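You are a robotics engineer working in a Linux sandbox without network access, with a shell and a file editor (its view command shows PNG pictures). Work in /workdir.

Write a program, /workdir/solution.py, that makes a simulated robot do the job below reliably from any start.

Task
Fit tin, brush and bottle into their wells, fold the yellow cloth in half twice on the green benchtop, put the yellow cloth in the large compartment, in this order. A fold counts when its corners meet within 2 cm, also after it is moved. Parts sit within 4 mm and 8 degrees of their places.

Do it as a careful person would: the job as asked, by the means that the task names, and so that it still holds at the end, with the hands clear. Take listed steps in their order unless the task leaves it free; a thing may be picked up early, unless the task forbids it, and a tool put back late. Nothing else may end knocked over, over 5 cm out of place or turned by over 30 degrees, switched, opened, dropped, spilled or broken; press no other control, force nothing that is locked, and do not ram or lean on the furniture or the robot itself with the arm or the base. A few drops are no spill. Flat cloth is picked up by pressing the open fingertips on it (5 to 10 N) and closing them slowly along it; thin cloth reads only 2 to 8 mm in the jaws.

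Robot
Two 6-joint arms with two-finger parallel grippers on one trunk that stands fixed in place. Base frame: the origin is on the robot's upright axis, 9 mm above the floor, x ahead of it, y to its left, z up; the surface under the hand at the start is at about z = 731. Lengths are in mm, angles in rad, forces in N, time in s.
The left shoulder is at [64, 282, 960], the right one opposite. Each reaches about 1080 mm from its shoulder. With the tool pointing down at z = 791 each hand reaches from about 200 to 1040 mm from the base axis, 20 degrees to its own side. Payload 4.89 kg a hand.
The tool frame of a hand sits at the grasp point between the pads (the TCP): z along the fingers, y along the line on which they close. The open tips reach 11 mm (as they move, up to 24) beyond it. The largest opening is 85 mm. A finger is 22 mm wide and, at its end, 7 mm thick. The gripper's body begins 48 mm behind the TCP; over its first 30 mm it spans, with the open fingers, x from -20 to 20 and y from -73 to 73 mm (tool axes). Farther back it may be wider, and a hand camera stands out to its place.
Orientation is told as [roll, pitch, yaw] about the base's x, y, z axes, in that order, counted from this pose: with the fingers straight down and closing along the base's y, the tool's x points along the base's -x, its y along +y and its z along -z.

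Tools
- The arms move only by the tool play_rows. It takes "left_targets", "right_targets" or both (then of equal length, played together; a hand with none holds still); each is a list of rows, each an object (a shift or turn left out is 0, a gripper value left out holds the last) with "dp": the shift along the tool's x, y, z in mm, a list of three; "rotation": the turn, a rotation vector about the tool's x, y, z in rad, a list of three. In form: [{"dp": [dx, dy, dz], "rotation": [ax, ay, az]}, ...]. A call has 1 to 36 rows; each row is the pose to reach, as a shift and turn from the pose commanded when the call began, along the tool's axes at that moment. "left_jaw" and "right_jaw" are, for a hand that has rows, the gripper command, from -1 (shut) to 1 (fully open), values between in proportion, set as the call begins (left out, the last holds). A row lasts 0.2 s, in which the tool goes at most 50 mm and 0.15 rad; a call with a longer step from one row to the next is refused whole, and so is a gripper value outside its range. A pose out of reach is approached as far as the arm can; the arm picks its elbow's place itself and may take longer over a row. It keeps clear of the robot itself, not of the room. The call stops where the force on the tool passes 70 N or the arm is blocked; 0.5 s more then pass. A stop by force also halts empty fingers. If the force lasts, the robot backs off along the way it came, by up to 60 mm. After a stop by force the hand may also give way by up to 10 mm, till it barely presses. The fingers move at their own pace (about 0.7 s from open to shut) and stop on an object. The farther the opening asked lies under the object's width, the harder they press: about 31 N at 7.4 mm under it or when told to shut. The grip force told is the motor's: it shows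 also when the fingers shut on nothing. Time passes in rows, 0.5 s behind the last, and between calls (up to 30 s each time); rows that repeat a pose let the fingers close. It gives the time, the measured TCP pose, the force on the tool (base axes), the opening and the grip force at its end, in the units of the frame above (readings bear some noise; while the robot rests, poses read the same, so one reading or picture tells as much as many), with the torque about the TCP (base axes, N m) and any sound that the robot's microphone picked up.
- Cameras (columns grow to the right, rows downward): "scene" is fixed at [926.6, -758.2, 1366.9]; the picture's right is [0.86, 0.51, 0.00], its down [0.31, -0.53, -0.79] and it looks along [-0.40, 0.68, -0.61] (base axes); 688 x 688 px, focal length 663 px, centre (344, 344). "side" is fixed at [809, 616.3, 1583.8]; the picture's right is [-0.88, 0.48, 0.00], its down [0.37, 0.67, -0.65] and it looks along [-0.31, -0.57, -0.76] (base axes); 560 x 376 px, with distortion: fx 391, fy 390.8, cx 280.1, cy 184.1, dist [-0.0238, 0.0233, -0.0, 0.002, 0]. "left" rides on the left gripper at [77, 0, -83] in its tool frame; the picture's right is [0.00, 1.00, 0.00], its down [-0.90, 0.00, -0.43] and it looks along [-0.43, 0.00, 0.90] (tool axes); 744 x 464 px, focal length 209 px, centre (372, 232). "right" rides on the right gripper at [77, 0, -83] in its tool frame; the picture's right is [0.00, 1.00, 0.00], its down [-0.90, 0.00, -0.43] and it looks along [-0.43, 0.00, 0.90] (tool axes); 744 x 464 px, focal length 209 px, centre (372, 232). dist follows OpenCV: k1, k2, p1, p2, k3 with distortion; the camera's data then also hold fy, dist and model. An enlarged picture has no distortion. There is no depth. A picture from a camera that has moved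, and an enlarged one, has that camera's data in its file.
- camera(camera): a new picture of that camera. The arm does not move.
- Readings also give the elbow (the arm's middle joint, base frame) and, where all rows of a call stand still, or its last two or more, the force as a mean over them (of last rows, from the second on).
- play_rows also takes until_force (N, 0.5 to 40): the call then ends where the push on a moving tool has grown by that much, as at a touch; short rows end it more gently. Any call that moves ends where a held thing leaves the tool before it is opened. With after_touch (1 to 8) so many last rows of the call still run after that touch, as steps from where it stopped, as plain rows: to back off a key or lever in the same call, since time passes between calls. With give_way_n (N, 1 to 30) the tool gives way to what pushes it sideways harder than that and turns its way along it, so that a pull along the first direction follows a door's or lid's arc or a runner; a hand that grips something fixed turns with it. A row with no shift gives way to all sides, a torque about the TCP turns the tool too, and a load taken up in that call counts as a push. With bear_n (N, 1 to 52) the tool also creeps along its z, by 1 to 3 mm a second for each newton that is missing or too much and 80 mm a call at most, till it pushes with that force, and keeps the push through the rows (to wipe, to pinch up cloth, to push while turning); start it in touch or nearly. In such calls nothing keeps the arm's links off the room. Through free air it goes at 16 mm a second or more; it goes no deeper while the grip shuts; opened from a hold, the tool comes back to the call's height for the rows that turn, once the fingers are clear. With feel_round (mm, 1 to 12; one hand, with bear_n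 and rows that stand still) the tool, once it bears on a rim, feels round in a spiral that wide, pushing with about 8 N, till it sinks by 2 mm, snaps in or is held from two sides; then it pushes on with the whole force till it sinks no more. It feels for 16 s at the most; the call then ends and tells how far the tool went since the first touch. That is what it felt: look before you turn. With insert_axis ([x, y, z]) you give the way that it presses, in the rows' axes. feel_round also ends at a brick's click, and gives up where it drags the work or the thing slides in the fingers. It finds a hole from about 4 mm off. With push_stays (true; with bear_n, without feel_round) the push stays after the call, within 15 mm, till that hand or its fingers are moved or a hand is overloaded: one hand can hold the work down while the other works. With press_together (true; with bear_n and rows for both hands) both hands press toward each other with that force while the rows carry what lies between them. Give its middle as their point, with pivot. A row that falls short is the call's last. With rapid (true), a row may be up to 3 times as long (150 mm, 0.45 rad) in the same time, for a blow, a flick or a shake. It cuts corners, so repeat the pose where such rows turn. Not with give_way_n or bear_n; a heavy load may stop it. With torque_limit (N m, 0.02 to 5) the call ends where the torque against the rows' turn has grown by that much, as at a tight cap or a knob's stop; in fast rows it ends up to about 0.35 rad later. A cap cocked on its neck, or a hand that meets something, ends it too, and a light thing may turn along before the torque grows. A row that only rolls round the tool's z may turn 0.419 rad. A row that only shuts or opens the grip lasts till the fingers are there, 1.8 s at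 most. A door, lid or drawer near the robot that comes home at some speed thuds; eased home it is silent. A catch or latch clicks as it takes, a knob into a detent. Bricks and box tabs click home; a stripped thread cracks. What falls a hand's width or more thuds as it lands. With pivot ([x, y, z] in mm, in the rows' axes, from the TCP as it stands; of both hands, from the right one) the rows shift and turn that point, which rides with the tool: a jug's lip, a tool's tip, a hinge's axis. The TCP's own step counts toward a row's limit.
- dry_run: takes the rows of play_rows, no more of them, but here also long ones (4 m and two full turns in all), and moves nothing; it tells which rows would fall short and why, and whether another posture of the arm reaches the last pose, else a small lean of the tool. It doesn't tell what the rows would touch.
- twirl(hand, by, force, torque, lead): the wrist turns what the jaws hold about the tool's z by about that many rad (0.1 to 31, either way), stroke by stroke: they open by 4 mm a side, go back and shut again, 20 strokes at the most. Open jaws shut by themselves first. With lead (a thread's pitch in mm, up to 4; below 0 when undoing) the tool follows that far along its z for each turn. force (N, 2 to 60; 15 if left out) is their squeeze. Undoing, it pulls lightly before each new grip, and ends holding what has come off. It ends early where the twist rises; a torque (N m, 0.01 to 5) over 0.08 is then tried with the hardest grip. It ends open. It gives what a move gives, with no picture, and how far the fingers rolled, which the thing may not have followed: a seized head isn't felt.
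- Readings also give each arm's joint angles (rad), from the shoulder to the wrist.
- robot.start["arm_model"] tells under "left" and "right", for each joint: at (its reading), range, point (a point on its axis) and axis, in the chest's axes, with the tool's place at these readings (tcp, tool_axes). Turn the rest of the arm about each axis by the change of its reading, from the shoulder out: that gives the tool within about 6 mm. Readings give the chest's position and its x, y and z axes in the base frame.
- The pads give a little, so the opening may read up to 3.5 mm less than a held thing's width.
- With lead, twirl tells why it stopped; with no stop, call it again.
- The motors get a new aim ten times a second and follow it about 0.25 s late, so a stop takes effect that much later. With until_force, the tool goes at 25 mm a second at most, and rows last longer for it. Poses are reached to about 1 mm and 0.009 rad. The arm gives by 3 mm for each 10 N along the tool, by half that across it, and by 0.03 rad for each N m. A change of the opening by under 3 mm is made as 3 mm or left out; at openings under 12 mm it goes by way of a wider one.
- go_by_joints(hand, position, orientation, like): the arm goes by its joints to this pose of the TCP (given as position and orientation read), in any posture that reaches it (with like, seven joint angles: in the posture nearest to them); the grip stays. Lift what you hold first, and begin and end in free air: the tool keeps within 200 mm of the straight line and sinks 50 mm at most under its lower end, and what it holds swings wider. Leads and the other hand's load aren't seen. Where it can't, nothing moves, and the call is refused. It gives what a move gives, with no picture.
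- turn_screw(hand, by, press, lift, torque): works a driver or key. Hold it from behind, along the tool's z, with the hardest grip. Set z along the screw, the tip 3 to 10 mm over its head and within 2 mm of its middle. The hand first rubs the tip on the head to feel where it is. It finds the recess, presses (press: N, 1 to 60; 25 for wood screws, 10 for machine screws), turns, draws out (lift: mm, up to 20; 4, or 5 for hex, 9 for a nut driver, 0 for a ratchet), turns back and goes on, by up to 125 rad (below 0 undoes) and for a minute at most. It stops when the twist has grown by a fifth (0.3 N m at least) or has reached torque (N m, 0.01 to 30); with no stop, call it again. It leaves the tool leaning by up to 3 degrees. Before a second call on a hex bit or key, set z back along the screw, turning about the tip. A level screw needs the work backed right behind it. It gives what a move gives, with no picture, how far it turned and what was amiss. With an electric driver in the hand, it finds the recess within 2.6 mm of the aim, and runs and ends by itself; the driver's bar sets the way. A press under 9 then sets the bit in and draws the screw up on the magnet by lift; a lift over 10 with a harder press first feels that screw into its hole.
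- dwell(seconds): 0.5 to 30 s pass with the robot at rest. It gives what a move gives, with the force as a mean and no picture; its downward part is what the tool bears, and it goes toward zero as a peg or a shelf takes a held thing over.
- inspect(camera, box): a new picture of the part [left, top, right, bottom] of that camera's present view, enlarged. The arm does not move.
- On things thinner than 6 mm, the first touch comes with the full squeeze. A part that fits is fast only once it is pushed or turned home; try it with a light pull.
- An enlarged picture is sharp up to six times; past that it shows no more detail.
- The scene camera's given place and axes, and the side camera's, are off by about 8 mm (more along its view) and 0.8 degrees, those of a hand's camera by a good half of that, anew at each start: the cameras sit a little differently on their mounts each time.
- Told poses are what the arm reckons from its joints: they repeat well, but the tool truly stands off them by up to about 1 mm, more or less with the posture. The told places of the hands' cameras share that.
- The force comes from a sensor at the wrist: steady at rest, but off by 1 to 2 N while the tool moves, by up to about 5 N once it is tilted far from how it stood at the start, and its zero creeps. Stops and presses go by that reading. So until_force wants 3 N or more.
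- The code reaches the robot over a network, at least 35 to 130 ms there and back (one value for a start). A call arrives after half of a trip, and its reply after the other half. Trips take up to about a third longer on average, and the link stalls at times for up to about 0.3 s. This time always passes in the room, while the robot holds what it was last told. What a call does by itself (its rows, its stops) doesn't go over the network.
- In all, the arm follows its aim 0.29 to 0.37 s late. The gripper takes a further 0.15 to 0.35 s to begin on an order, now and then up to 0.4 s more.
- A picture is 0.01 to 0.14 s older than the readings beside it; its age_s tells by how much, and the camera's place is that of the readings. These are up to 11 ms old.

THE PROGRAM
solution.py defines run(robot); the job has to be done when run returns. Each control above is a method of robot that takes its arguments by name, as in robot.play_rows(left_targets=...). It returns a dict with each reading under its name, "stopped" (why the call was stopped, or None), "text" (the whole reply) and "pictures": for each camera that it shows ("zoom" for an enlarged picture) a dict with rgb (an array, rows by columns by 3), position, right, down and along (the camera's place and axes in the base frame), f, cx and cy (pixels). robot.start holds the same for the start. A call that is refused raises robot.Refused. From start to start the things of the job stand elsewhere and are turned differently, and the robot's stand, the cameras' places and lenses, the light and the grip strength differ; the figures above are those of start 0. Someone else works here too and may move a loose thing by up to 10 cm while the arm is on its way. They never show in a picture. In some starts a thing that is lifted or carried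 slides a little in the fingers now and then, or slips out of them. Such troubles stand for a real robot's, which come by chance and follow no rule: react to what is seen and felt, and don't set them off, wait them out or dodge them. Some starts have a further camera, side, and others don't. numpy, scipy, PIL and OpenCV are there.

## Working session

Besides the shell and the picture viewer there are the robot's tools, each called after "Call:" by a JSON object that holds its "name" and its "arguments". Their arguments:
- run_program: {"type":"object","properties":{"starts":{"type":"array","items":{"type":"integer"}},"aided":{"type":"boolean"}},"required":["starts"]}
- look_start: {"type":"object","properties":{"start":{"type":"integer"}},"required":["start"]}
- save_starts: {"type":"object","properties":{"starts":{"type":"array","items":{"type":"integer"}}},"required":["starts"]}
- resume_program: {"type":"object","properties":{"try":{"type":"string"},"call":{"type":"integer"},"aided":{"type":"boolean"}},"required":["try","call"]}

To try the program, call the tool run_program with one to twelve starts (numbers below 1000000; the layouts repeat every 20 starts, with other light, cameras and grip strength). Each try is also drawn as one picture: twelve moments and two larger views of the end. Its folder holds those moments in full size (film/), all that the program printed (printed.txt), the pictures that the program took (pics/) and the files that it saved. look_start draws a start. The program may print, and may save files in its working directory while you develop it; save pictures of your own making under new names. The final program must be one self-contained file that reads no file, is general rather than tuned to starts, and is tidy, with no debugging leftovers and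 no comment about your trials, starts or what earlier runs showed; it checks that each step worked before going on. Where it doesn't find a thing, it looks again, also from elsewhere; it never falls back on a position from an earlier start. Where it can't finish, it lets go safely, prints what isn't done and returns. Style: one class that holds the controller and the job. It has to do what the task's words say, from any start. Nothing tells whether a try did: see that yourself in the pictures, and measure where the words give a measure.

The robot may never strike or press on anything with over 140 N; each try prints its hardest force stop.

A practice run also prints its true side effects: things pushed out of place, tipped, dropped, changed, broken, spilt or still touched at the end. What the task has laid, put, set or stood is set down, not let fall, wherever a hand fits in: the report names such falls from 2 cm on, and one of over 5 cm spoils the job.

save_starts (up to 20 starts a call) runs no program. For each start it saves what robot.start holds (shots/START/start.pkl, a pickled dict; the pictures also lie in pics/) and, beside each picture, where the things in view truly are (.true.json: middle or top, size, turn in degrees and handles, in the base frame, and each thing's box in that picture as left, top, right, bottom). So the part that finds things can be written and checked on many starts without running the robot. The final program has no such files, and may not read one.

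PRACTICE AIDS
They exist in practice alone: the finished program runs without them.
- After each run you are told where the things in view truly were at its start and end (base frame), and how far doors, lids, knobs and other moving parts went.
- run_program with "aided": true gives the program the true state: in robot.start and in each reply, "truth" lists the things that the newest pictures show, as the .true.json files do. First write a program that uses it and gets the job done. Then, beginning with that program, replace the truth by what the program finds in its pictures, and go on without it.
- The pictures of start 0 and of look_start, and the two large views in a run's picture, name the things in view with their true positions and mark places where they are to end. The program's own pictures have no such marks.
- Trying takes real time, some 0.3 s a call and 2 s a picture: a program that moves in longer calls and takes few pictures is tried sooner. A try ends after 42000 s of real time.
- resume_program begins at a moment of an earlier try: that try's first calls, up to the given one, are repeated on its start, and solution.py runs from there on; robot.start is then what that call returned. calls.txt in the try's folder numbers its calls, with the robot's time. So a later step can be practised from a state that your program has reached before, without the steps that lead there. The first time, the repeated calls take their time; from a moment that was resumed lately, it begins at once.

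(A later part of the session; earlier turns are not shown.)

```bash
cd /workdir && cat src/10_motion.py src/20_camera.py
```

```text
    # ------------------------------------------------------------------ arms

    def where(self, hand):
        """The measured pose; its yaw is counted along the wrist's own range of turn."""
        turn = Rotation.from_euler("xyz", self.reading[hand + "_orientation"]).as_matrix()
        lean = unit(-turn[:2, 2]) * np.arccos(np.clip(turn[2, 2], -1, 1))
        ahead = Rotation.from_rotvec([-lean[1], lean[0], 0]).apply(turn[:, 0])
        joints = self.reading[hand + "_joint angles"]
        rough = SIDE[hand] * (joints[6] - joints[0])
        position = self.reading[hand + "_position"]
        return pose(position, position[2], rough + wrap(bearing(ahead) - rough), lean)

    def opening(self, hand):
        return self.reading[hand + "_width"]

    def arm_base(self, hand):
        return vec(*self.robot.start["arm_model"][hand]["point"][0][:2])

    def arm_bearing(self, hand, xy):
        """The direction in which the arm stretches when its wrist stands over xy."""
        away = xy[:2] - self.arm_base(hand)
        return bearing(away) + SIDE[hand] * np.arcsin(134 / max(norm(away), 135))

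    def spare_reach(self, hand, q):
        """How much farther the arm could stretch or fold at this pose."""
        along = tool_axes(q)[:, 2]
        wrist = q[:3] - 242 * along
        angle = self.arm_bearing(hand, wrist)
        wrist = wrist - 100 * unit(np.cross([*heading(angle + np.pi / 2), 0], -along))
        out = (wrist[:2] - self.arm_base(hand)) @ heading(angle)
        stretch = np.hypot(out, wrist[2] - 960)
        return min(805 - stretch, stretch - 220, out - 80)

    def handier(self, xy):
        return max(HANDS, key=lambda hand: self.spare_reach(hand, self.tip_pose(xy, 0, 0)))

    def easy_yaw(self, hand, xy, yaw, period=np.pi):
        """Of the yaws that equal `yaw` up to `period`, the one that twists the wrist least."""
        straight = self.arm_bearing(hand, xy)
        return straight + wrap(yaw - straight, period)

    def rows_for(self, hand, path):
        start, rows, turn = self.where(hand), [], np.zeros(3)
        axes = tool_axes(start)
        for q in path:
            short = Rotation.from_matrix(axes.T @ tool_axes(q)).as_rotvec()
            turn = min(short, short - 2 * np.pi * unit(short), key=lambda way: norm(way - turn))
            rows.append(dict(dp=(axes.T @ (q[:3] - start[:3])).tolist(), rotation=turn.tolist()))
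        return rows

    def play(self, paths, jaws=None, **options):
        """Plays lists of poses, one pose a row; tells whether all of them ran."""
        self.asked.update(jaws or {})
        for first in range(0, max(max(map(len, paths.values())) - 1, 1), 35):
            call = {hand + "_targets": self.rows_for(hand, path[first:first + 36]) for hand, path in paths.items()}
            for hand, opening in (jaws or {}).items():
                call[hand + "_jaw"] = float(np.clip(2 * opening / OPEN - 1, -1, 1))
            try:
                self.reading = self.robot.play_rows(**call, **options)
            except self.robot.Refused:  # the arm fell short of the rows before these
                return False
            if self.reading["stopped"]:
                return False
        return True

    def paths_through(self, goals, step, turn_step):
        """For each hand the poses, at most `step` apart, that lead through its goals in step with the other."""
        ways = np.array([np.vstack([self.where(hand), goal]) for hand, goal in goals.items()]).swapaxes(0, 1)
        rows = []
        for start, end in zip(ways, ways[1:]):
            change = end - start
            turn = abs(change[:, 3]) + norm(change[:, 4:])
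            count = int(np.ceil(max(norm(change[:, :3]).max() / step, turn.max() / turn_step, 1)))
            rows += [start + change * (i + 1) / count for i in range(count)]
        return {hand: [row[i] for row in rows] for i, hand in enumerate(goals)}

    def move(self, goals, step=40.0, jaws=None, rest=0, **options):
        paths = self.paths_through(goals, step, 0.4 if options.get("rapid") else 0.13)
        return self.play({hand: path + path[-1:] * rest for hand, path in paths.items()}, jaws, **options)

    def can_move(self, goals):
        """Whether the arms get through these poses without meeting a limit or each other."""
        paths = self.paths_through(goals, 120, 0.4)
        reply = self.robot.dry_run(**{hand + "_targets": self.rows_for(hand, path[:36]) for hand, path in paths.items()})
        return "fall short" not in reply["text"]

    def fingertips(self, hand):
        return drawn_back(self.where(hand), -tip_length(0))[:3] - [0, 0, self.bench_z]

    def tip_pose(self, xy, height, yaw, lean=(0.0, 0.0)):
        """The pose at which the shut fingertips are at xy, `height` over the bench."""
        return drawn_back(pose(xy, self.bench_z + height, yaw, lean), tip_length(0))

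    def reaching(self, hand, xy, height, yaw, lean=(0.0, 0.0), across=None):
        """A tip pose that leans as far as the arm needs to get there, if given only along `across`."""
        outward = unit(xy - self.arm_base(hand))
        if across is not None:
            outward = across * np.sign(across @ outward)
        straight = self.arm_bearing(hand, xy)
        yaw = straight + np.clip(yaw - straight, -2.8, 2.8)
        for more in np.arange(0, 1.0 if across is None else 0.35, 0.02):
            q = self.tip_pose(xy, height, yaw, lean + more * outward)
            if self.spare_reach(hand, q) > 15:
                break
        return q

    def settle(self, hand, goal):
        """Goes to a pose and corrects what is left of the error."""
        for _ in range(3):
            free = self.move({hand: goal}, step=20, rest=1, until_force=8)
            error = self.where(hand) - goal
            if not free or (norm(error[:2]) < 0.35 and abs(error[3:]).max() < 0.007):
                break

    def grip(self, jaws, rows=5, **options):
        return self.play({hand: [self.where(hand)] * rows for hand in jaws}, jaws, **options)

    def touch_down(self, hand, lowest, force=4.0, step=4.0):
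        """Lowers the hand until it touches something; tells whether it did."""
        return not self.move({hand: at_height(self.where(hand), lowest)}, step, until_force=force)

    def rise(self, hand, height, step=40.0):
        here = self.where(hand)
        if here[2] < self.bench_z + height - 3:
            return self.move({hand: at_height(here, self.bench_z + height)}, step)
        return True

    def rest_pose(self, hand):
        outward = SIDE[hand] * 0.7
        xy = self.arm_base(hand) + 450 * heading(outward)
        return pose(xy, self.bench_z + 280, self.arm_bearing(hand, xy))

    def way_to(self, hand, goal):
        """Poses that lead an empty hand to a goal over everything that stands on the bench."""
        here, safe = self.where(hand), self.bench_z + 130
        if norm(goal[:2] - here[:2]) < 12:
            return [here, here, goal]
        return [at_height(here, max(here[2], safe)), at_height(goal, max(goal[2], safe)), goal]

    def withdraw(self, *hands):
        ways = {hand: self.way_to(hand, self.rest_pose(hand)) for hand in hands
                if norm((self.where(hand) - self.rest_pose(hand))[:3]) > 30 and not self.has_cloth(hand)}
        if ways:
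            self.move(ways, step=48)

    def travel(self, hand, goal, opening=None, rest=0):
        """Takes an empty hand to a pose, once the other arm has withdrawn to its side."""
        self.withdraw(OTHER[hand])
        jaws = None if opening is None else {hand: opening}
        return self.move({hand: self.way_to(hand, goal)}, step=48, jaws=jaws, rest=rest)

    # --------------------------------------------------------------- cameras

    @staticmethod
    def remounted(view, mount):
        """The view with its camera shifted and turned by `mount`, in the camera's own axes."""
        return dict(view, position=view["position"] + view["axes"] @ mount[:3],
                    axes=view["axes"] @ Rotation.from_rotvec(mount[3:]).as_matrix())

    def calibrated(self, view):
        return self.remounted(dict(view, **view["told"]), self.mount[view["hand"]])

    @staticmethod
    def project(view, xy, z):
        points = np.concatenate([xy, np.broadcast_to(z, xy.shape[:-1])[..., None]], -1)
        seen = (points - view["position"]) @ view["axes"]
        return view["centre"] + view["f"] * seen[..., :2] / np.maximum(seen[..., 2:], 1.0)

    @staticmethod
    def on_plane(view, pixels, z):
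        rays = (pixels - view["centre"]) / view["f"] @ view["axes"][:, :2].T + view["axes"][:, 2]
        drop = np.asarray(z - view["position"][2])[..., None]
        return view["position"][:2] + rays[..., :2] * drop / rays[..., 2:]

    @staticmethod
    def balanced(rgb):
        """The picture scaled so that the bench, its greenest large area, reads (1, 1, 1)."""
        image = cv2.GaussianBlur(np.float32(rgb), (0, 0), 0.7) + 6
        colours = cv2.resize(image, None, fx=0.2, fy=0.2, interpolation=cv2.INTER_AREA).reshape(-1, 3)
        colours = colours[colours[:, 1] > 0.45 * np.percentile(colours[:, 1], 85)]
        tint = np.log(colours[:, ::2] / colours[:, 1:2])
        bench = tint[:, 0] <= np.percentile(tint[:, 0], 15)
        for _ in range(3):
            distance = norm(tint - np.median(tint[bench], axis=0))
            bench = distance <= max(0.05, np.percentile(distance, 2))
        return image / np.median(colours[bench], axis=0)

    def look(self, hand, area=None, z=None):
        """A picture from a hand's camera, enlarged to the points `area` at height z if given."""
        if area is None:
            picture = self.robot.camera(camera=hand)["pictures"][hand]
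        else:
            whole, here = self.robot.start["pictures"][hand], self.where(hand)
            size = vec(*whole["rgb"].shape[1::-1])
            axes = tool_axes(here)
            camera = dict(position=here[:3] + axes @ vec(77, 0, -83), f=whole["f"], centre=size / 2,
                          axes=axes @ np.array([[0, -0.902, -0.432], [1, 0, 0], [0, -0.432, 0.902]]))
            pixels = self.project(self.remounted(camera, self.mount[hand]), area, z)
            low = np.clip(pixels.min(axis=0) - 3, 0, size - 40)
            high = np.clip(pixels.max(axis=0) + 3, low + 40, size)
            picture = self.robot.inspect(camera=hand, box=[int(v) for v in (*low, *high)])["pictures"]["zoom"]
        told = dict(position=vec(*picture["position"]),
                    axes=np.array([picture["right"], picture["down"], picture["along"]], float).T)
        return self.calibrated(dict(hand=hand, told=told, f=picture["f"], image=self.balanced(picture["rgb"]),
                                    centre=vec(picture["cx"], picture["cy"]) - 0.5))

    def vantage(self, hand, xy, height, yaw=None, spare=25.0):
        """A pose whose camera looks at xy from `height` over the bench, or from as near as it gets."""
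        yaw = self.arm_bearing(hand, xy) if yaw is None else yaw
        ahead, homeward = heading(yaw), unit(self.arm_base(hand) + vec(450, 0) - xy)
        for shortfall in np.arange(0, 900, 10):
            eye = xy + shortfall * homeward
            q = pose(eye, self.bench_z + height, yaw, ahead * 0.9 * np.arctan2((xy - eye) @ ahead, height))
            q[:3] -= tool_axes(q) @ vec(77, 0, -83)
            if self.spare_reach(hand, q) > spare:
                break
        return q

    def plan_view(self, view, middle, half, z, cell):
        """The picture laid onto a level plane: its colours, and the point that each cell stands for."""
        xs, ys = (np.arange(m - h, m + h + cell / 2, cell) for m, h in zip(middle, np.broadcast_to(half, 2)))
        points = np.dstack(np.meshgrid(xs, ys, indexing="ij"))
        pixels = np.float32(self.project(view, points, z))
        blur = 0.4 * cell * view["f"] / norm(view["position"] - [*middle, z])
        image = cv2.GaussianBlur(view["image"], (0, 0), blur) if blur > 0.6 else view["image"]
        colours = cv2.remap(image, pixels[..., 0], pixels[..., 1], cv2.INTER_LINEAR, borderValue=(0.01,) * 3)
        return colours, points

    @staticmethod
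    def region(polygon, points):
        """The mask of a plan view's cells that lie within a polygon."""
        cells = (polygon - points[0, 0]) / (points[1, 1] - points[0, 0])
        return cv2.fillPoly(np.zeros(points.shape[:2], np.uint8), [np.int32(np.round(cells[:, ::-1]))], 1) > 0

    @staticmethod
    def tints(colours):
        """Masks for the bench's green and for the colours of the things on it."""
        red, green, blue = np.moveaxis(np.log(colours), -1, 0)
        a, b = red - green, blue - green
        hue = np.degrees(np.arctan2(b - 0.12, a - 0.16))
        lit = colours.max(axis=-1) > 0.25
        warm = lit & (a - b > 0.2) & (a > 0.1)
        return dict(bench=(abs(a) < 0.075) & (abs(b) < 0.12) & (green > -0.9), warm=warm,
                    red=warm & (a > 0.45) & (hue > np.where(a > 0.62, -48, -36)), blue=lit & (b - a > 0.33),
                    pale=~warm & (a > 0.08) & (green > -0.3), dark=colours.max(axis=-1) < 0.62,
                    redness=a, yellowness=-b)

    @staticmethod
    def blobs(mask, points, least):
        """The outlines of a mask's patches of at least `least` square mm, largest first."""
        contours = cv2.findContours(np.uint8(mask), cv2.RETR_EXTERNAL, cv2.CHAIN_APPROX_NONE)[0]
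        outlines = [np.float32(points[c[:, 0, 1], c[:, 0, 0]]) for c in contours]
        return sorted((o for o in outlines if cv2.contourArea(o) >= least), key=cv2.contourArea, reverse=True)

    @staticmethod
    def outline(half, middle=(0.0, 0.0), inward=False):
        """Points and normals [x, y, nx, ny] along a circle, or a rectangle if the halves differ."""
        if half[0] == half[1]:
            normals = np.array([heading(a) for a in np.linspace(0, 2 * np.pi, 40, endpoint=False)])
            points = normals * half[0]
        else:
            corners = rectangle(half)
            sides = np.roll(corners, -1, axis=0) - corners
            shares = np.linspace(0.2, 0.8, 14) if min(half) < 30 else np.linspace(0.05, 0.95, 24)
            points = (corners[:, None] + sides[:, None] * shares[:, None]).reshape(-1, 2)
            normals = np.repeat(unit(turned(sides, -np.pi / 2)), len(shares), axis=0)
        return np.hstack([points + middle, -normals if inward else normals])

    def find_edges(self, view, image, outline, place, z, span):
        """The pixels where `image` falls most steeply along the normals of a placed outline."""
        points, normals = placed(outline[:, :2], place), turned(outline[:, 2:], place[2])
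        steps = np.linspace(-span, span, 61)
        pixels = self.project(view, points[:, None] + steps[:, None] * normals[:, None], np.reshape(z, (-1, 1)))
        profile = ndimage.map_coordinates(image, [pixels[..., 1], pixels[..., 0]], order=1, mode="nearest")
        fall = -ndimage.gaussian_filter1d(profile, 2.0, axis=1, order=1, mode="nearest")
        near_peak = abs(np.arange(len(steps)) - fall.argmax(axis=1)[:, None]) <= 9
        weight = np.maximum(fall - 0.6 * fall.max(axis=1, keepdims=True), 0) * near_peak + 1e-9
        offsets = weight @ steps / weight.sum(axis=1)
        return self.project(view, points + offsets[:, None] * normals, z)

    def edge_errors(self, view, edges, outline, place, z):
        gaps = self.on_plane(view, edges, z) - placed(outline[:, :2], place)
        return (gaps * turned(outline[:, 2:], place[2])).sum(axis=1)

    def fit_outline(self, view, image, outline, place, z, spans):
        """Fits a level outline to a picture's edges. Gives its place, the height that its size
        speaks for, the edges, and the share of them that lie on it."""
        guess = vec(*place, z)
        for span in spans:
            edges = self.find_edges(view, image, outline, guess[:3], guess[3], span)
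            start = guess

            def errors(x):
                return np.append(self.edge_errors(view, edges, outline, x[:3], x[3]), 0.01 * (x - start))

            guess = least_squares(errors, start, loss="cauchy", f_scale=span / 6, x_scale=[1, 1, 0.02, 3]).x
        return guess[:3], guess[3], edges, np.mean(abs(errors(guess)[:-4]) < 0.6)
```

```bash
cd /workdir && cat src/50_spread.py
```

```text
    # ------------------------------------------------------ spreading the cloth

    def choose_stage(self):
        """The place for the spread cloth: on the bench, clear of the box and in reach of both hands."""
        angle, half = wrap(bearing(extent(self.bench)[2]) - np.pi / 2, np.pi), CLOTH_SIDE / 2

        def merit(stage):
            square = placed(rectangle((half, half)), stage)
            on_bench = min(depth_inside(self.bench, corner) for corner in square)
            off_box = -max(depth_inside(square, point) for point in resampled(self.box_outline(), 20))
            reach = min(self.spare_reach(hand, self.tip_pose(placed((ahead, SIDE[hand] * 130), stage), 0, 0, lean))
                        for hand in HANDS for ahead, lean in ((half, (0, 0)), (-half, LAYING_LEAN * heading(angle))))
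            reach = min(reach, self.spare_reach("left", self.tip_pose(placed((half - RIDGE_INSET, 0), stage), 0, 0)))
            return 3 * min(on_bench - 30, 0) + min(2 * (off_box - 100), 0.1 * (100 - off_box)) + min(reach, 60)

        places = [vec(*turned((x, y), angle), angle) for x in range(400, 760, 10) for y in range(-200, 300, 20)]
        self.stage = max(places, key=merit)

    def stage_corners(self):
        return placed(rectangle((CLOTH_SIDE / 2, CLOTH_SIDE / 2)), self.stage)

    def spot_cloth(self, view, area=BENCH_AREA, cell=2.0, share=0.5):
        """The cloth's outline in a view."""
        patches = self.cloth_patches(*self.plan_view(view, *area, self.bench_z + 3, cell), share)
        if not patches:
            return None
        return resampled(ndimage.gaussian_filter1d(resampled(patches[0], 1.0), 1.5, axis=0, mode="wrap"), 2.0)

    def see_cloth(self, expected):
        """The cloth's outline from above, and that view; `expected` holds points around which it should lie."""
        for _ in range(6):
            middle, short, long = extent(expected)
            hand = "left" if self.has_cloth("right") else self.handier(middle)
            period = np.pi if norm(long) > norm(short) + 60 else np.pi / 2
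            self.travel(hand, self.vantage(hand, middle, np.clip(norm(short) + 170, 330, 500),
                                           self.easy_yaw(hand, middle, bearing(short), period)), OPEN, rest=2)
            view = self.look(hand)
            expected = outline = self.spot_cloth(view)
            if outline is None:
                expected = self.search("the cloth", self.spot_cloth)
                continue
            pixels = self.project(view, outline, self.bench_z) / view["centre"]
            if pixels.min() > 0.03 and pixels[:, 0].max() < 1.97 and pixels[:, 1].max() < 1.02:
                view = self.look(hand, outline + 30 * unit(outline - outline.mean(axis=0)), self.bench_z)
                sharper = self.spot_cloth(view, area_around(outline, 25), 1.0, share=0.2)
                return outline if sharper is None else sharper, view
        raise RuntimeError("the cloth could not be seen whole")

    @staticmethod
    def bends(outline, reach):
        """How far the outline turns left at each point, and its outward direction, over `reach` points."""
        ahead, behind = unit(np.roll(outline, -reach, axis=0) - outline), unit(outline - np.roll(outline, reach, axis=0))
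        return wrap(bearing(ahead.T) - bearing(behind.T)), unit(turned(ahead + behind, -np.pi / 2))

    def cloth_tips(self, outline):
        """The outline's points that could be corners: index and how much each looks like a true one."""
        fine, middle, wide = (self.bends(outline, reach)[0] for reach in (5, 12, 22))
        sharpness = fine + middle
        peaks = (sharpness == ndimage.maximum_filter1d(sharpness, 25, mode="wrap")) & (middle > 0.6)
        likeness = -abs(middle - 1.6) - 0.6 * abs(wide - 1.6) - 1.5 * np.maximum(1.3 - fine, 0)
        return [(index, likeness[index]) for index in np.flatnonzero(peaks)]

    def hold_pairs(self, outline):
        """Pairs of outline points to lift the cloth by, those first that look like the ends of one hem."""
        tips, pairs, count = self.cloth_tips(outline), [], len(outline)
        notches = np.maximum(-self.bends(outline, 6)[0] - 0.15, 0) / 6
        for first, first_likeness in tips:
            for second, second_likeness in tips:
                between = np.arange(first, first + (second - first) % count) % count
                length = 2.0 * len(between)
                hem = np.interp(length - CLOTH_SIDE, [-150, -40, -8, 15, 70], [-1.5, -0.6, 0, 0, -1.5])
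                hem = max(hem - notches[between].sum(), -2)
                repeated = all(norm(outline[[first, second]] - spot).min() < 60 for spot in self.let_go_at)
                if 140 < norm(outline[first] - outline[second]) < CLOTH_SIDE + 40:
                    pairs.append((first_likeness + second_likeness + hem - 0.7 * repeated, first, second))
        return [list(pair[1:]) for pair in sorted(pairs, reverse=True)]

    def wall_distance(self, xy):
        """How far a point is from the box's walls and its insert."""
        return min(abs(depth_inside(self.box_outline(), xy)), -depth_inside(self.insert_top(), xy))

    def pinch_pose(self, hand, point, outward, inset, away_from=None):
        """The pose whose jaws close across the cloth's rim at a point, or None if the hand cannot work there."""
        xy, across = point - inset * outward, turned(outward, np.pi / 2)
        yaw = self.easy_yaw(hand, xy, bearing(across))
        if away_from is not None and norm(away_from - xy) < 230 and heading(yaw) @ unit(away_from - xy) < -0.2:
            yaw = self.easy_yaw(hand, xy, yaw + np.pi, 2 * np.pi)
        q = self.reaching(hand, xy, 0, yaw, across=across)
        clear = self.wall_distance(xy) > 45 and depth_inside(self.bench, xy) > 15
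        return q if clear and self.spare_reach(hand, q) > 10 and abs(q[3] - yaw) < 0.01 else None

    def approaches(self, grips):
        near = all(norm((self.where(hand) - q)[:3]) < 60 for hand, q in grips.items())
        return {hand: ([] if near else self.way_to(hand, drawn_back(q, 100))) + [drawn_back(q, 35)]
                for hand, q in grips.items()}

    def press_on(self, grips, gap, force):
        """Sets the fingertips down at these poses and presses them on the cloth."""
        self.withdraw(*(hand for hand in HANDS if hand not in grips))
        self.move(self.approaches(grips), jaws=dict.fromkeys(grips, gap))
        self.move({hand: drawn_back(q, 6) for hand, q in grips.items()}, step=5, until_force=5)
        self.grip(dict.fromkeys(grips, gap), rows=6, bear_n=force)

    def pinch(self, grips, gap, force=7):
        """Presses the open fingertips on the cloth and shuts them. Gives the hands that hold it."""
        self.press_on(grips, gap, force)
        if force > 7:
            self.grip(dict.fromkeys(grips, 20), bear_n=force)
            self.grip(dict.fromkeys(grips, 20), rows=6, bear_n=5)
        if not self.grip(dict.fromkeys(grips, 0), rows=7, bear_n=min(force, 7)):
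            self.grip(dict.fromkeys(grips, 0), bear_n=min(force, 7))
        return [hand for hand in grips if self.has_cloth(hand)]

    def has_cloth(self, hand, thinnest=1.0):
        return self.asked[hand] == 0 and thinnest < self.opening(hand) < 30

    def way_off(self, hand):
        """Poses that draw the fingers back and up, straightening the hand where that eases the arm."""
        q = drawn_back(self.where(hand), 50)
        ways = [[pose(q, q[2], q[3], share * q[4:]), pose(q, max(q[2], self.bench_z + 130), q[3], share ** 4 * q[4:])]
                for share in (1.0, 0.8)]
        return max(ways, key=lambda way: min(self.spare_reach(hand, way[-1]), 60))

    def draw_off(self, hands):
        self.move({hand: self.way_off(hand) for hand in hands}, step=17)

    def release(self, hands):
        """Opens the jaws a little and draws the fingers off the cloth."""
        self.grip(dict.fromkeys(hands, 24))
        self.draw_off(hands)

    def trail(self, hand, start, end, height):
        """Draws the cloth in one hand from over start down to end, and lets go."""
        yaw = self.where(hand)[3]
        self.move({hand: [self.reaching(hand, self.fingertips(hand)[:2], height, yaw),
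                          self.reaching(hand, start, height, yaw), self.reaching(hand, end, 14, yaw)]}, step=25)
        self.release([hand])

    def give_up_hold(self):
        """Lets go after a two-handed hold has failed. Cloth that still hangs from a hand is trailed over the stage."""
        holding = [hand for hand in HANDS if self.has_cloth(hand) and self.fingertips(hand)[2] > 50][:1]
        self.release([hand for hand in HANDS if hand not in holding])
        for hand in holding:
            self.withdraw(OTHER[hand])
            self.trail(hand, placed((0, -SIDE[hand] * 160), self.stage), placed((0, SIDE[hand] * 200), self.stage), 380)

    def lay_out(self):
        """Lifts the cloth by two corners, draws it taut, and lays it on the stage. Tells whether it was laid."""
        splay = np.pi / 4
        half, start = CLOTH_SIDE / 2, {hand: self.fingertips(hand)[:2] for hand in HANDS}
        swing = wrap(self.stage[2] + np.pi / 2 - bearing(start["left"] - start["right"]))
        yaws = {hand: self.where(hand)[3] + swing for hand in HANDS}

        def holding(hand, width, ahead, height, laid=0.0, last_lean=0.0):
            yaw = yaws[hand] + wrap(self.stage[2] + np.pi / 2 - yaws[hand], np.pi) - SIDE[hand] * laid * splay
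            lean = (1 - laid) * vec(0, -SIDE[hand] * splay) + laid * last_lean * heading(-SIDE[hand] * splay)
            return self.reaching(hand, placed((ahead, SIDE[hand] * width / 2), self.stage), height, yaw,
                                 turned(lean, self.stage[2]))

        slack = max(norm(start["left"] - start["right"]) - 10, 150)
        far = half + next((more for more in (90, 70, 50)
                           if all(norm(holding(hand, slack, half + more, 335)[4:]) < 0.95 for hand in HANDS)), 25)
        if self.move({hand: [self.reaching(hand, start[hand], 130, self.where(hand)[3]),
                             holding(hand, slack, far, 335)] for hand in HANDS}, step=25, rest=2):
            self.move({hand: holding(hand, CLOTH_SIDE + 50, far, 335) for hand in HANDS}, step=5, until_force=3)
        taut = norm(self.fingertips("left") - self.fingertips("right"))
        if taut > CLOTH_SIDE + 40 or not all(map(self.has_cloth, HANDS)):
            return False
        stops = ((far - 5, 305, 0), (far - 70, 225, 0.1), (far - 275, 40, 0.9), (25 - half, 15, 1))
        for lean in LAYING_LEAN * vec(1, 0.85, 0.7, 0.45, 0):
            paths = {hand: [holding(hand, taut - 8, *stop, lean) for stop in stops] for hand in HANDS}
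            if self.can_move({hand: path + [drawn_back(path[-1], 50)] for hand, path in paths.items()}):
                break
        if not self.move(paths, step=25):
            return False
        self.let_go_at = [self.fingertips(hand)[:2] for hand in HANDS]
        self.release(HANDS)
        return True

    def lift_and_lay(self, points, outwards):
        """Takes the cloth at two points of its rim and lays it out. Tells whether the hands got there."""
        self.withdraw(*HANDS)
        for order in (1, -1):
            leftward = heading(self.stage[2] + np.pi / 2)
            chosen = dict(zip(HANDS, np.argsort(-points @ leftward)[::order]))
            grips = {hand: self.pinch_pose(hand, points[i], outwards[i], 14, points[1 - i]) for hand, i in chosen.items()}
            if (unit(points[chosen["left"]] - points[chosen["right"]]) @ leftward > -0.35
                    and all(q is not None for q in grips.values()) and self.can_move(self.approaches(grips))):
                break
        else:
            return False
        self.let_go_at = points
        if len(self.pinch(grips, 44)) < 2 or not self.lay_out():
            self.give_up_hold()
        return True

    def loosen(self, outline):
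        """One attempt at opening up the crumpled cloth. Gives points around which it lies afterwards."""
        outward, pairs = self.bends(outline, 14)[1], self.hold_pairs(outline)
        for pair in pairs[:1] if norm(outline.mean(axis=0) - self.stage[:2]) > 140 else pairs[:6]:
            if self.lift_and_lay(outline[pair], outward[pair]):
                return self.stage_corners()
        return self.fetch(outline, pairs[0] if pairs else range(0, len(outline), 10))

    def fetch(self, outline, choices):
        """Drags the cloth onto the stage by the chosen point that leads the way."""
        outward, middle = self.bends(outline, 14)[1], outline.mean(axis=0)
        way = unit(self.stage[:2] - middle)
        for index in sorted(choices, key=lambda i: -outline[i] @ way) + list(np.argsort(-outline @ way)[::8]):
            for hand in sorted(HANDS, key=lambda h: norm(self.arm_base(h) - outline[index])):
                grip = self.pinch_pose(hand, outline[index], outward[index], 14)
                if grip is not None:
                    end = self.stage[:2] + 130 * way
                    if self.pinch({hand: grip}, 44):
                        self.trail(hand, end - 30 * way, end, 25)
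                        return outline + 0.6 * (end - outline[index])
                    self.release([hand])
                    return outline
        raise RuntimeError("the cloth lies out of reach")

    def cloth_corners(self, outline, turn=0.0):
        """The corners (near right, far right, far left, near left, on a stage turned by `turn`) of the
        quadrilateral whose sides fit the outline, and how far the outline strays from it at the most."""
        corners = np.float64(cv2.boxPoints(cv2.minAreaRect(contour(outline))))
        corners = corners[np.argsort(wrap(bearing((corners - corners.mean(axis=0)).T) - self.stage[2] - turn))]
        for _ in range(2):
            normals, offsets = [], []
            for start, end in zip(corners, np.roll(corners, -1, axis=0)):
                along, across = turned(outline - start, -bearing(end - start)).T
                on_side = (abs(along / norm(end - start) - 0.5) < 0.42) & (abs(across) < 45)
                if on_side.sum() < 10:
                    return corners, np.inf
                dx, dy, x, y = cv2.fitLine(contour(outline[on_side]), cv2.DIST_HUBER, 0, 0.01, 0.01)[:, 0]
                normals.append((-dy, dx))
                offsets.append(dx * y - dy * x)
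            corners = np.array([np.linalg.lstsq([normals[i - 1], normals[i]], [offsets[i - 1], offsets[i]], rcond=None)[0]
                                for i in range(4)])
        strays = [abs(depth_inside(corners, point)) for point in outline]
        return corners, max(strays + [abs(depth_inside(outline, corner)) for corner in corners])

    def iron(self, strokes):
        """Flattens curled hems. A stroke is a start and a direction: one fingertip pins the cloth at
        the start while the opening jaws push the other along."""
        grips = {}
        for hand, (start, outward) in strokes.items():
            across = turned(outward, np.pi / 2)
            grips[hand] = self.reaching(hand, start, 0, self.easy_yaw(hand, start, bearing(across)), 0.03 * outward, across)
        if len(grips) > 1 and not self.can_move(self.approaches(grips)):
            for hand in grips:
                self.iron({hand: strokes[hand]})
            return
        self.press_on(grips, 0, force=10)
        for opening in range(10, 71, 10):
            sink = min(tip_length(opening) - tip_length(opening - 10), 0)
            self.move({hand: self.where(hand) + pose(5 * outward, sink) for hand, (_, outward) in strokes.items()},
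                      jaws=dict.fromkeys(grips, opening), rest=1, bear_n=10)
        self.move({hand: [self.where(hand) + pose(-2 * outward, 8), self.where(hand) + pose(-12 * outward, 26)]
                   for hand, (_, outward) in strokes.items()}, step=8, jaws=dict.fromkeys(grips, 52), rest=1)
        self.draw_off(grips)

    def on_stage(self, corners):
        return (norm(corners - self.stage_corners()).max() < 85
                and all(self.wall_distance(corner) > 45 and depth_inside(self.bench, corner) > 0 for corner in corners))

    def spread(self, expected):
        """Works the cloth until it lies flat on the stage. Gives its corners, or None if it would not."""
        ironed, leeway = np.full(4, np.inf), 0.0
        for _ in range(16):
            outline = self.see_cloth(expected)[0]
            if self.ground(outline.mean(axis=0)) > 0:
                return None
            corners, stray = self.cloth_corners(outline)
            misfit = abs(norm(corners - np.roll(corners, 1, axis=0)) - CLOTH_SIDE - 4)
            bluntness = np.array([-depth_inside(outline, corner) for corner in corners])
            tips = outline[[norm(outline - corner).argmin() for corner in corners]]
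            diagonals = unit(corners - corners.mean(axis=0))
            if stray < 60 and misfit.max() < 16 and self.on_stage(corners):
                if stray < 12 + leeway and bluntness.max() < (6 if np.isinf(ironed[0]) else 8 + leeway):
                    return corners
                curled = np.flatnonzero((bluntness > 6) & (bluntness < ironed - 3))
                for i in curled:
                    outward = unit(unit(corners[i] - tips[i]) + diagonals[i])
                    self.iron({self.handier(corners[i]): (corners[i] - max(60, 2 * bluntness[i] + 18) * outward, outward)})
                if len(curled):
                    expected, ironed = corners, bluntness
                    continue
                leeway += 2.0
            expected, ironed = self.stage_corners(), np.full(4, np.inf)
            if not (stray < 60 and all(misfit < (20, 80, 16, 80)) and self.lift_and_lay(tips[1:3], diagonals[1:3])):
                expected = self.loosen(outline)
        return None

    def shake_out(self):
        """Lifts the cloth by its top layer, so that it falls open, and trails it across the stage."""
        for _ in range(4):
            outline = self.see_cloth(self.stage_corners())[0]
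            middle, corners = outline.mean(axis=0), self.cloth_corners(outline)[0]
            spots = np.vstack([middle + share * (outline[::8] - middle) for share in (0.2, 0.4, 0.6, 0.8)])
            spot = max(spots, key=lambda xy: min(self.wall_distance(xy) - 15, depth_inside(outline, xy), 35)
                       - 0.02 * norm(xy - corners[3]))
            hand = self.handier(spot)
            yaw = self.easy_yaw(hand, spot, self.box[2] + np.pi / 4)
            if self.wall_distance(spot) > 38 and self.pinch({hand: self.reaching(hand, spot, self.ground(spot), yaw)}, 50):
                self.trail(hand, placed((0, -SIDE[hand] * 120), self.stage), placed((0, SIDE[hand] * 180), self.stage), 400)
                return
            self.release([hand])
```

```bash
cd /workdir && cat a12.py ed.py; tail -40 exp/h2.py; nproc
```

```text
import sys,glob,re
def P(l): return [[int(x) for x in p.split()] for p in re.findall(r'\(([^)]*)\)',l)]
def S(p): return ' '.join(','.join(map(str,x)) for x in p)
for f in sorted(glob.glob(f'runs/{sys.argv[1]}*/log.txt')):
    out=[];sees=0;n=f.split('/')[1].split('start')[1]
    def flush():
        if out: print(n,' '.join(out)); out.clear()
    for l in open(f):
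        l=l.strip()
        if l.startswith('SEE'): sees+=1; v=l.split()[1][1:]; out and out.append('v'+v)
        elif l.startswith('MARK flat'): flush(); out.append(f'S{sees}'); sees=0
        elif l.startswith('plan') and not re.match(r'plan \[0\.\s+(1.1|1.)\s+0.7',l): out.append(re.sub(r'\s+',' ',l[4:]))
        elif l.startswith('VARIANT'): out.append('<'+l[8:]+'>')
        elif l.startswith('WIDTHS') and any(x.startswith('F1') for x in out) and not any(x.startswith('|') for x in out): out.append(l[7:].replace(', ',',').replace(') (',')(').replace(' ',','))
        elif l.startswith('LIFTED'): out.append('w'+l[7:].replace(' ',''))
        elif l.startswith('REL fold1'): p=P(l); out.append(f'F1 {S(p[1:3])} z{p[0][2]},{p[3][2]}')
        elif l.startswith('REL fold2') or l.startswith('REL stowed') or l.startswith('REL patted') and 'xy' in l:
            if 'patted' in l:
                k=max(i for i,x in enumerate(out) if x.startswith('|')); old=out.pop(k); l=l.replace('patted','fold' if 'F2' in old else '')
            m=re.search(r'xy (\d+) 3d (\d+)',l); p=P(l); out.append(('| F2' if 'fold' in l else '| B')+f' {m[1]}/{m[2]}'+(f' z{p[0][2]} {S(p[1:])}' if int(m[1])<45 else ''))
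        elif l.startswith('JUDGE'): out.append('['+l[6:]+']')
        elif l.startswith('LOST'): out.append('LOST')
        elif l.startswith('STOW'): out.append(l.split()[1])
        elif l.startswith('Traceback'): out.append('CRASH')
        elif l.startswith('REOPEN'): out or out.append(f'(S{sees})'); flush(); sees=-1
    out or out.append(f'(S{sees})'); flush()
def sub(f,a,b):
    f={'h':'src/00_head.py','m':'src/10_motion.py','c':'src/20_camera.py','s':'src/30_survey.py','p':'src/40_parts.py','sp':'src/50_spread.py','f':'src/60_fold.py','j':'src/90_job.py'}.get(f,f)
    s=open(f).read(); assert s.count(a)==1,(f,a,s.count(a)); open(f,'w').write(s.replace(a,b))
    return r
Dev.move = _move2
BASE = LAYING_WAY
LAYS = [(BASE, ((4, None, 145),)),
        (((300, 165, .55), (225, 122, .6), (112, 80, .65), (14, 30, .7), (0, 15, .7)), ((4, 5, 12), (5, None, 145))),
        (((300, 165, .55), (200, 115, .6), (60, 45, .7), (0, 15, .7)), ((4, None, 25),)),
        (((310, 175, .55), (190, 165, .6), (80, 100, .65), (10, 36, .7), (0, 15, .7)), ((4, None, 145),)),
        (((310, 160, .55), (220, 135, .6), (125, 95, .65), (40, 45, .7), (0, 15, .7)), ((4, None, 145),))]
def halve(s, c, n):
    global LAYING_WAY
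    _b1(s, c); s.withdraw(*HANDS)
    for j in range(5):
        k = (n + j) % 5; LAYING_WAY, legs = LAYS[k]; paths = s.halving_paths(c)
        if j == 0:
            s.pinch({h: p[0] for h, p in paths.items()}, 44); ok = s.carry_cloth(paths, ((1, 2, 8), (2, 4, 20)))
        else:
            ok = s.move({h: [0.5 * (p[3] + p[-1]) + vec(0, 0, 75, 0, 0, 0), p[3]] for h, p in paths.items()}, 25, rest=4)
        if not (ok and s.carry_cloth(paths, legs)): log('LOST'); return False
        s.robot.camera(camera='left'); p = vuz(s)[s.order]
        log('LAY', k, 'far', (p[1] - p[0]).round(), 'near', (p[2] - p[3]).round(), 'z', p[0, 2].round(), p[3, 2].round(), 'len', norm(p[0] - p[3]).round(), norm(p[1] - p[2]).round())
    s.release(['left']); R(s, 'fold1'); return True
def cyc(s, c, n, cycle):
    if c is None: return
    if not halve(s, c, n): return s.give_up_hold()
    c = quadof(s, placed(HALVED, s.ridge)); log('corners', fmt(np.column_stack([turned(c - s.ridge[:2], -s.ridge[2]), np.zeros(4)])))
    if norm(c - placed(HALVED, s.ridge)).max() > 45: return s.give_up_hold()
    if not s.quarter(c): return s.give_up_hold()
    c = quadof(s, placed(rectangle((80, 80)) + (78, 60), s.ridge))
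    if abs(norm(c - np.roll(c, 1, 0)) - 160).max() > 25: return
    s.pat(c, 2); c = quadof(s, c); snap(s, f'twice{cycle}', vec(*c.mean(0), 0), 140); s.corners = c; s.mark(f'twice{cycle}')
    hold = s.draw_in(c[0], unit(c[0] - c[2])); c = quadof(s, placed(rectangle((80, 80)) + COMPARTMENT_MIDDLE, s.box), 1.5)
    log('INBOX', fmt(np.column_stack([turned(c - s.box[:2], -s.box[2]) - COMPARTMENT_MIDDLE, np.zeros(4)])))
    s.pat(c, 2); c = quadof(s, c, 1.5); snap(s, f'boxed{cycle}', vec(*c.mean(0), 0), 140)
@guarded
def run(s):
    begin(s); s.choose_ridge(); log('ridge', s.ridge, 'stage', s.stage); expected = s.heap; t0 = time.time()
    for cycle in range(6):
        cyc(s, s.spread(expected), START + 2 * cycle, cycle)
        if time.time() - t0 > 2100: break
        s.shake_out(); expected = s.stage_corners()
2
```

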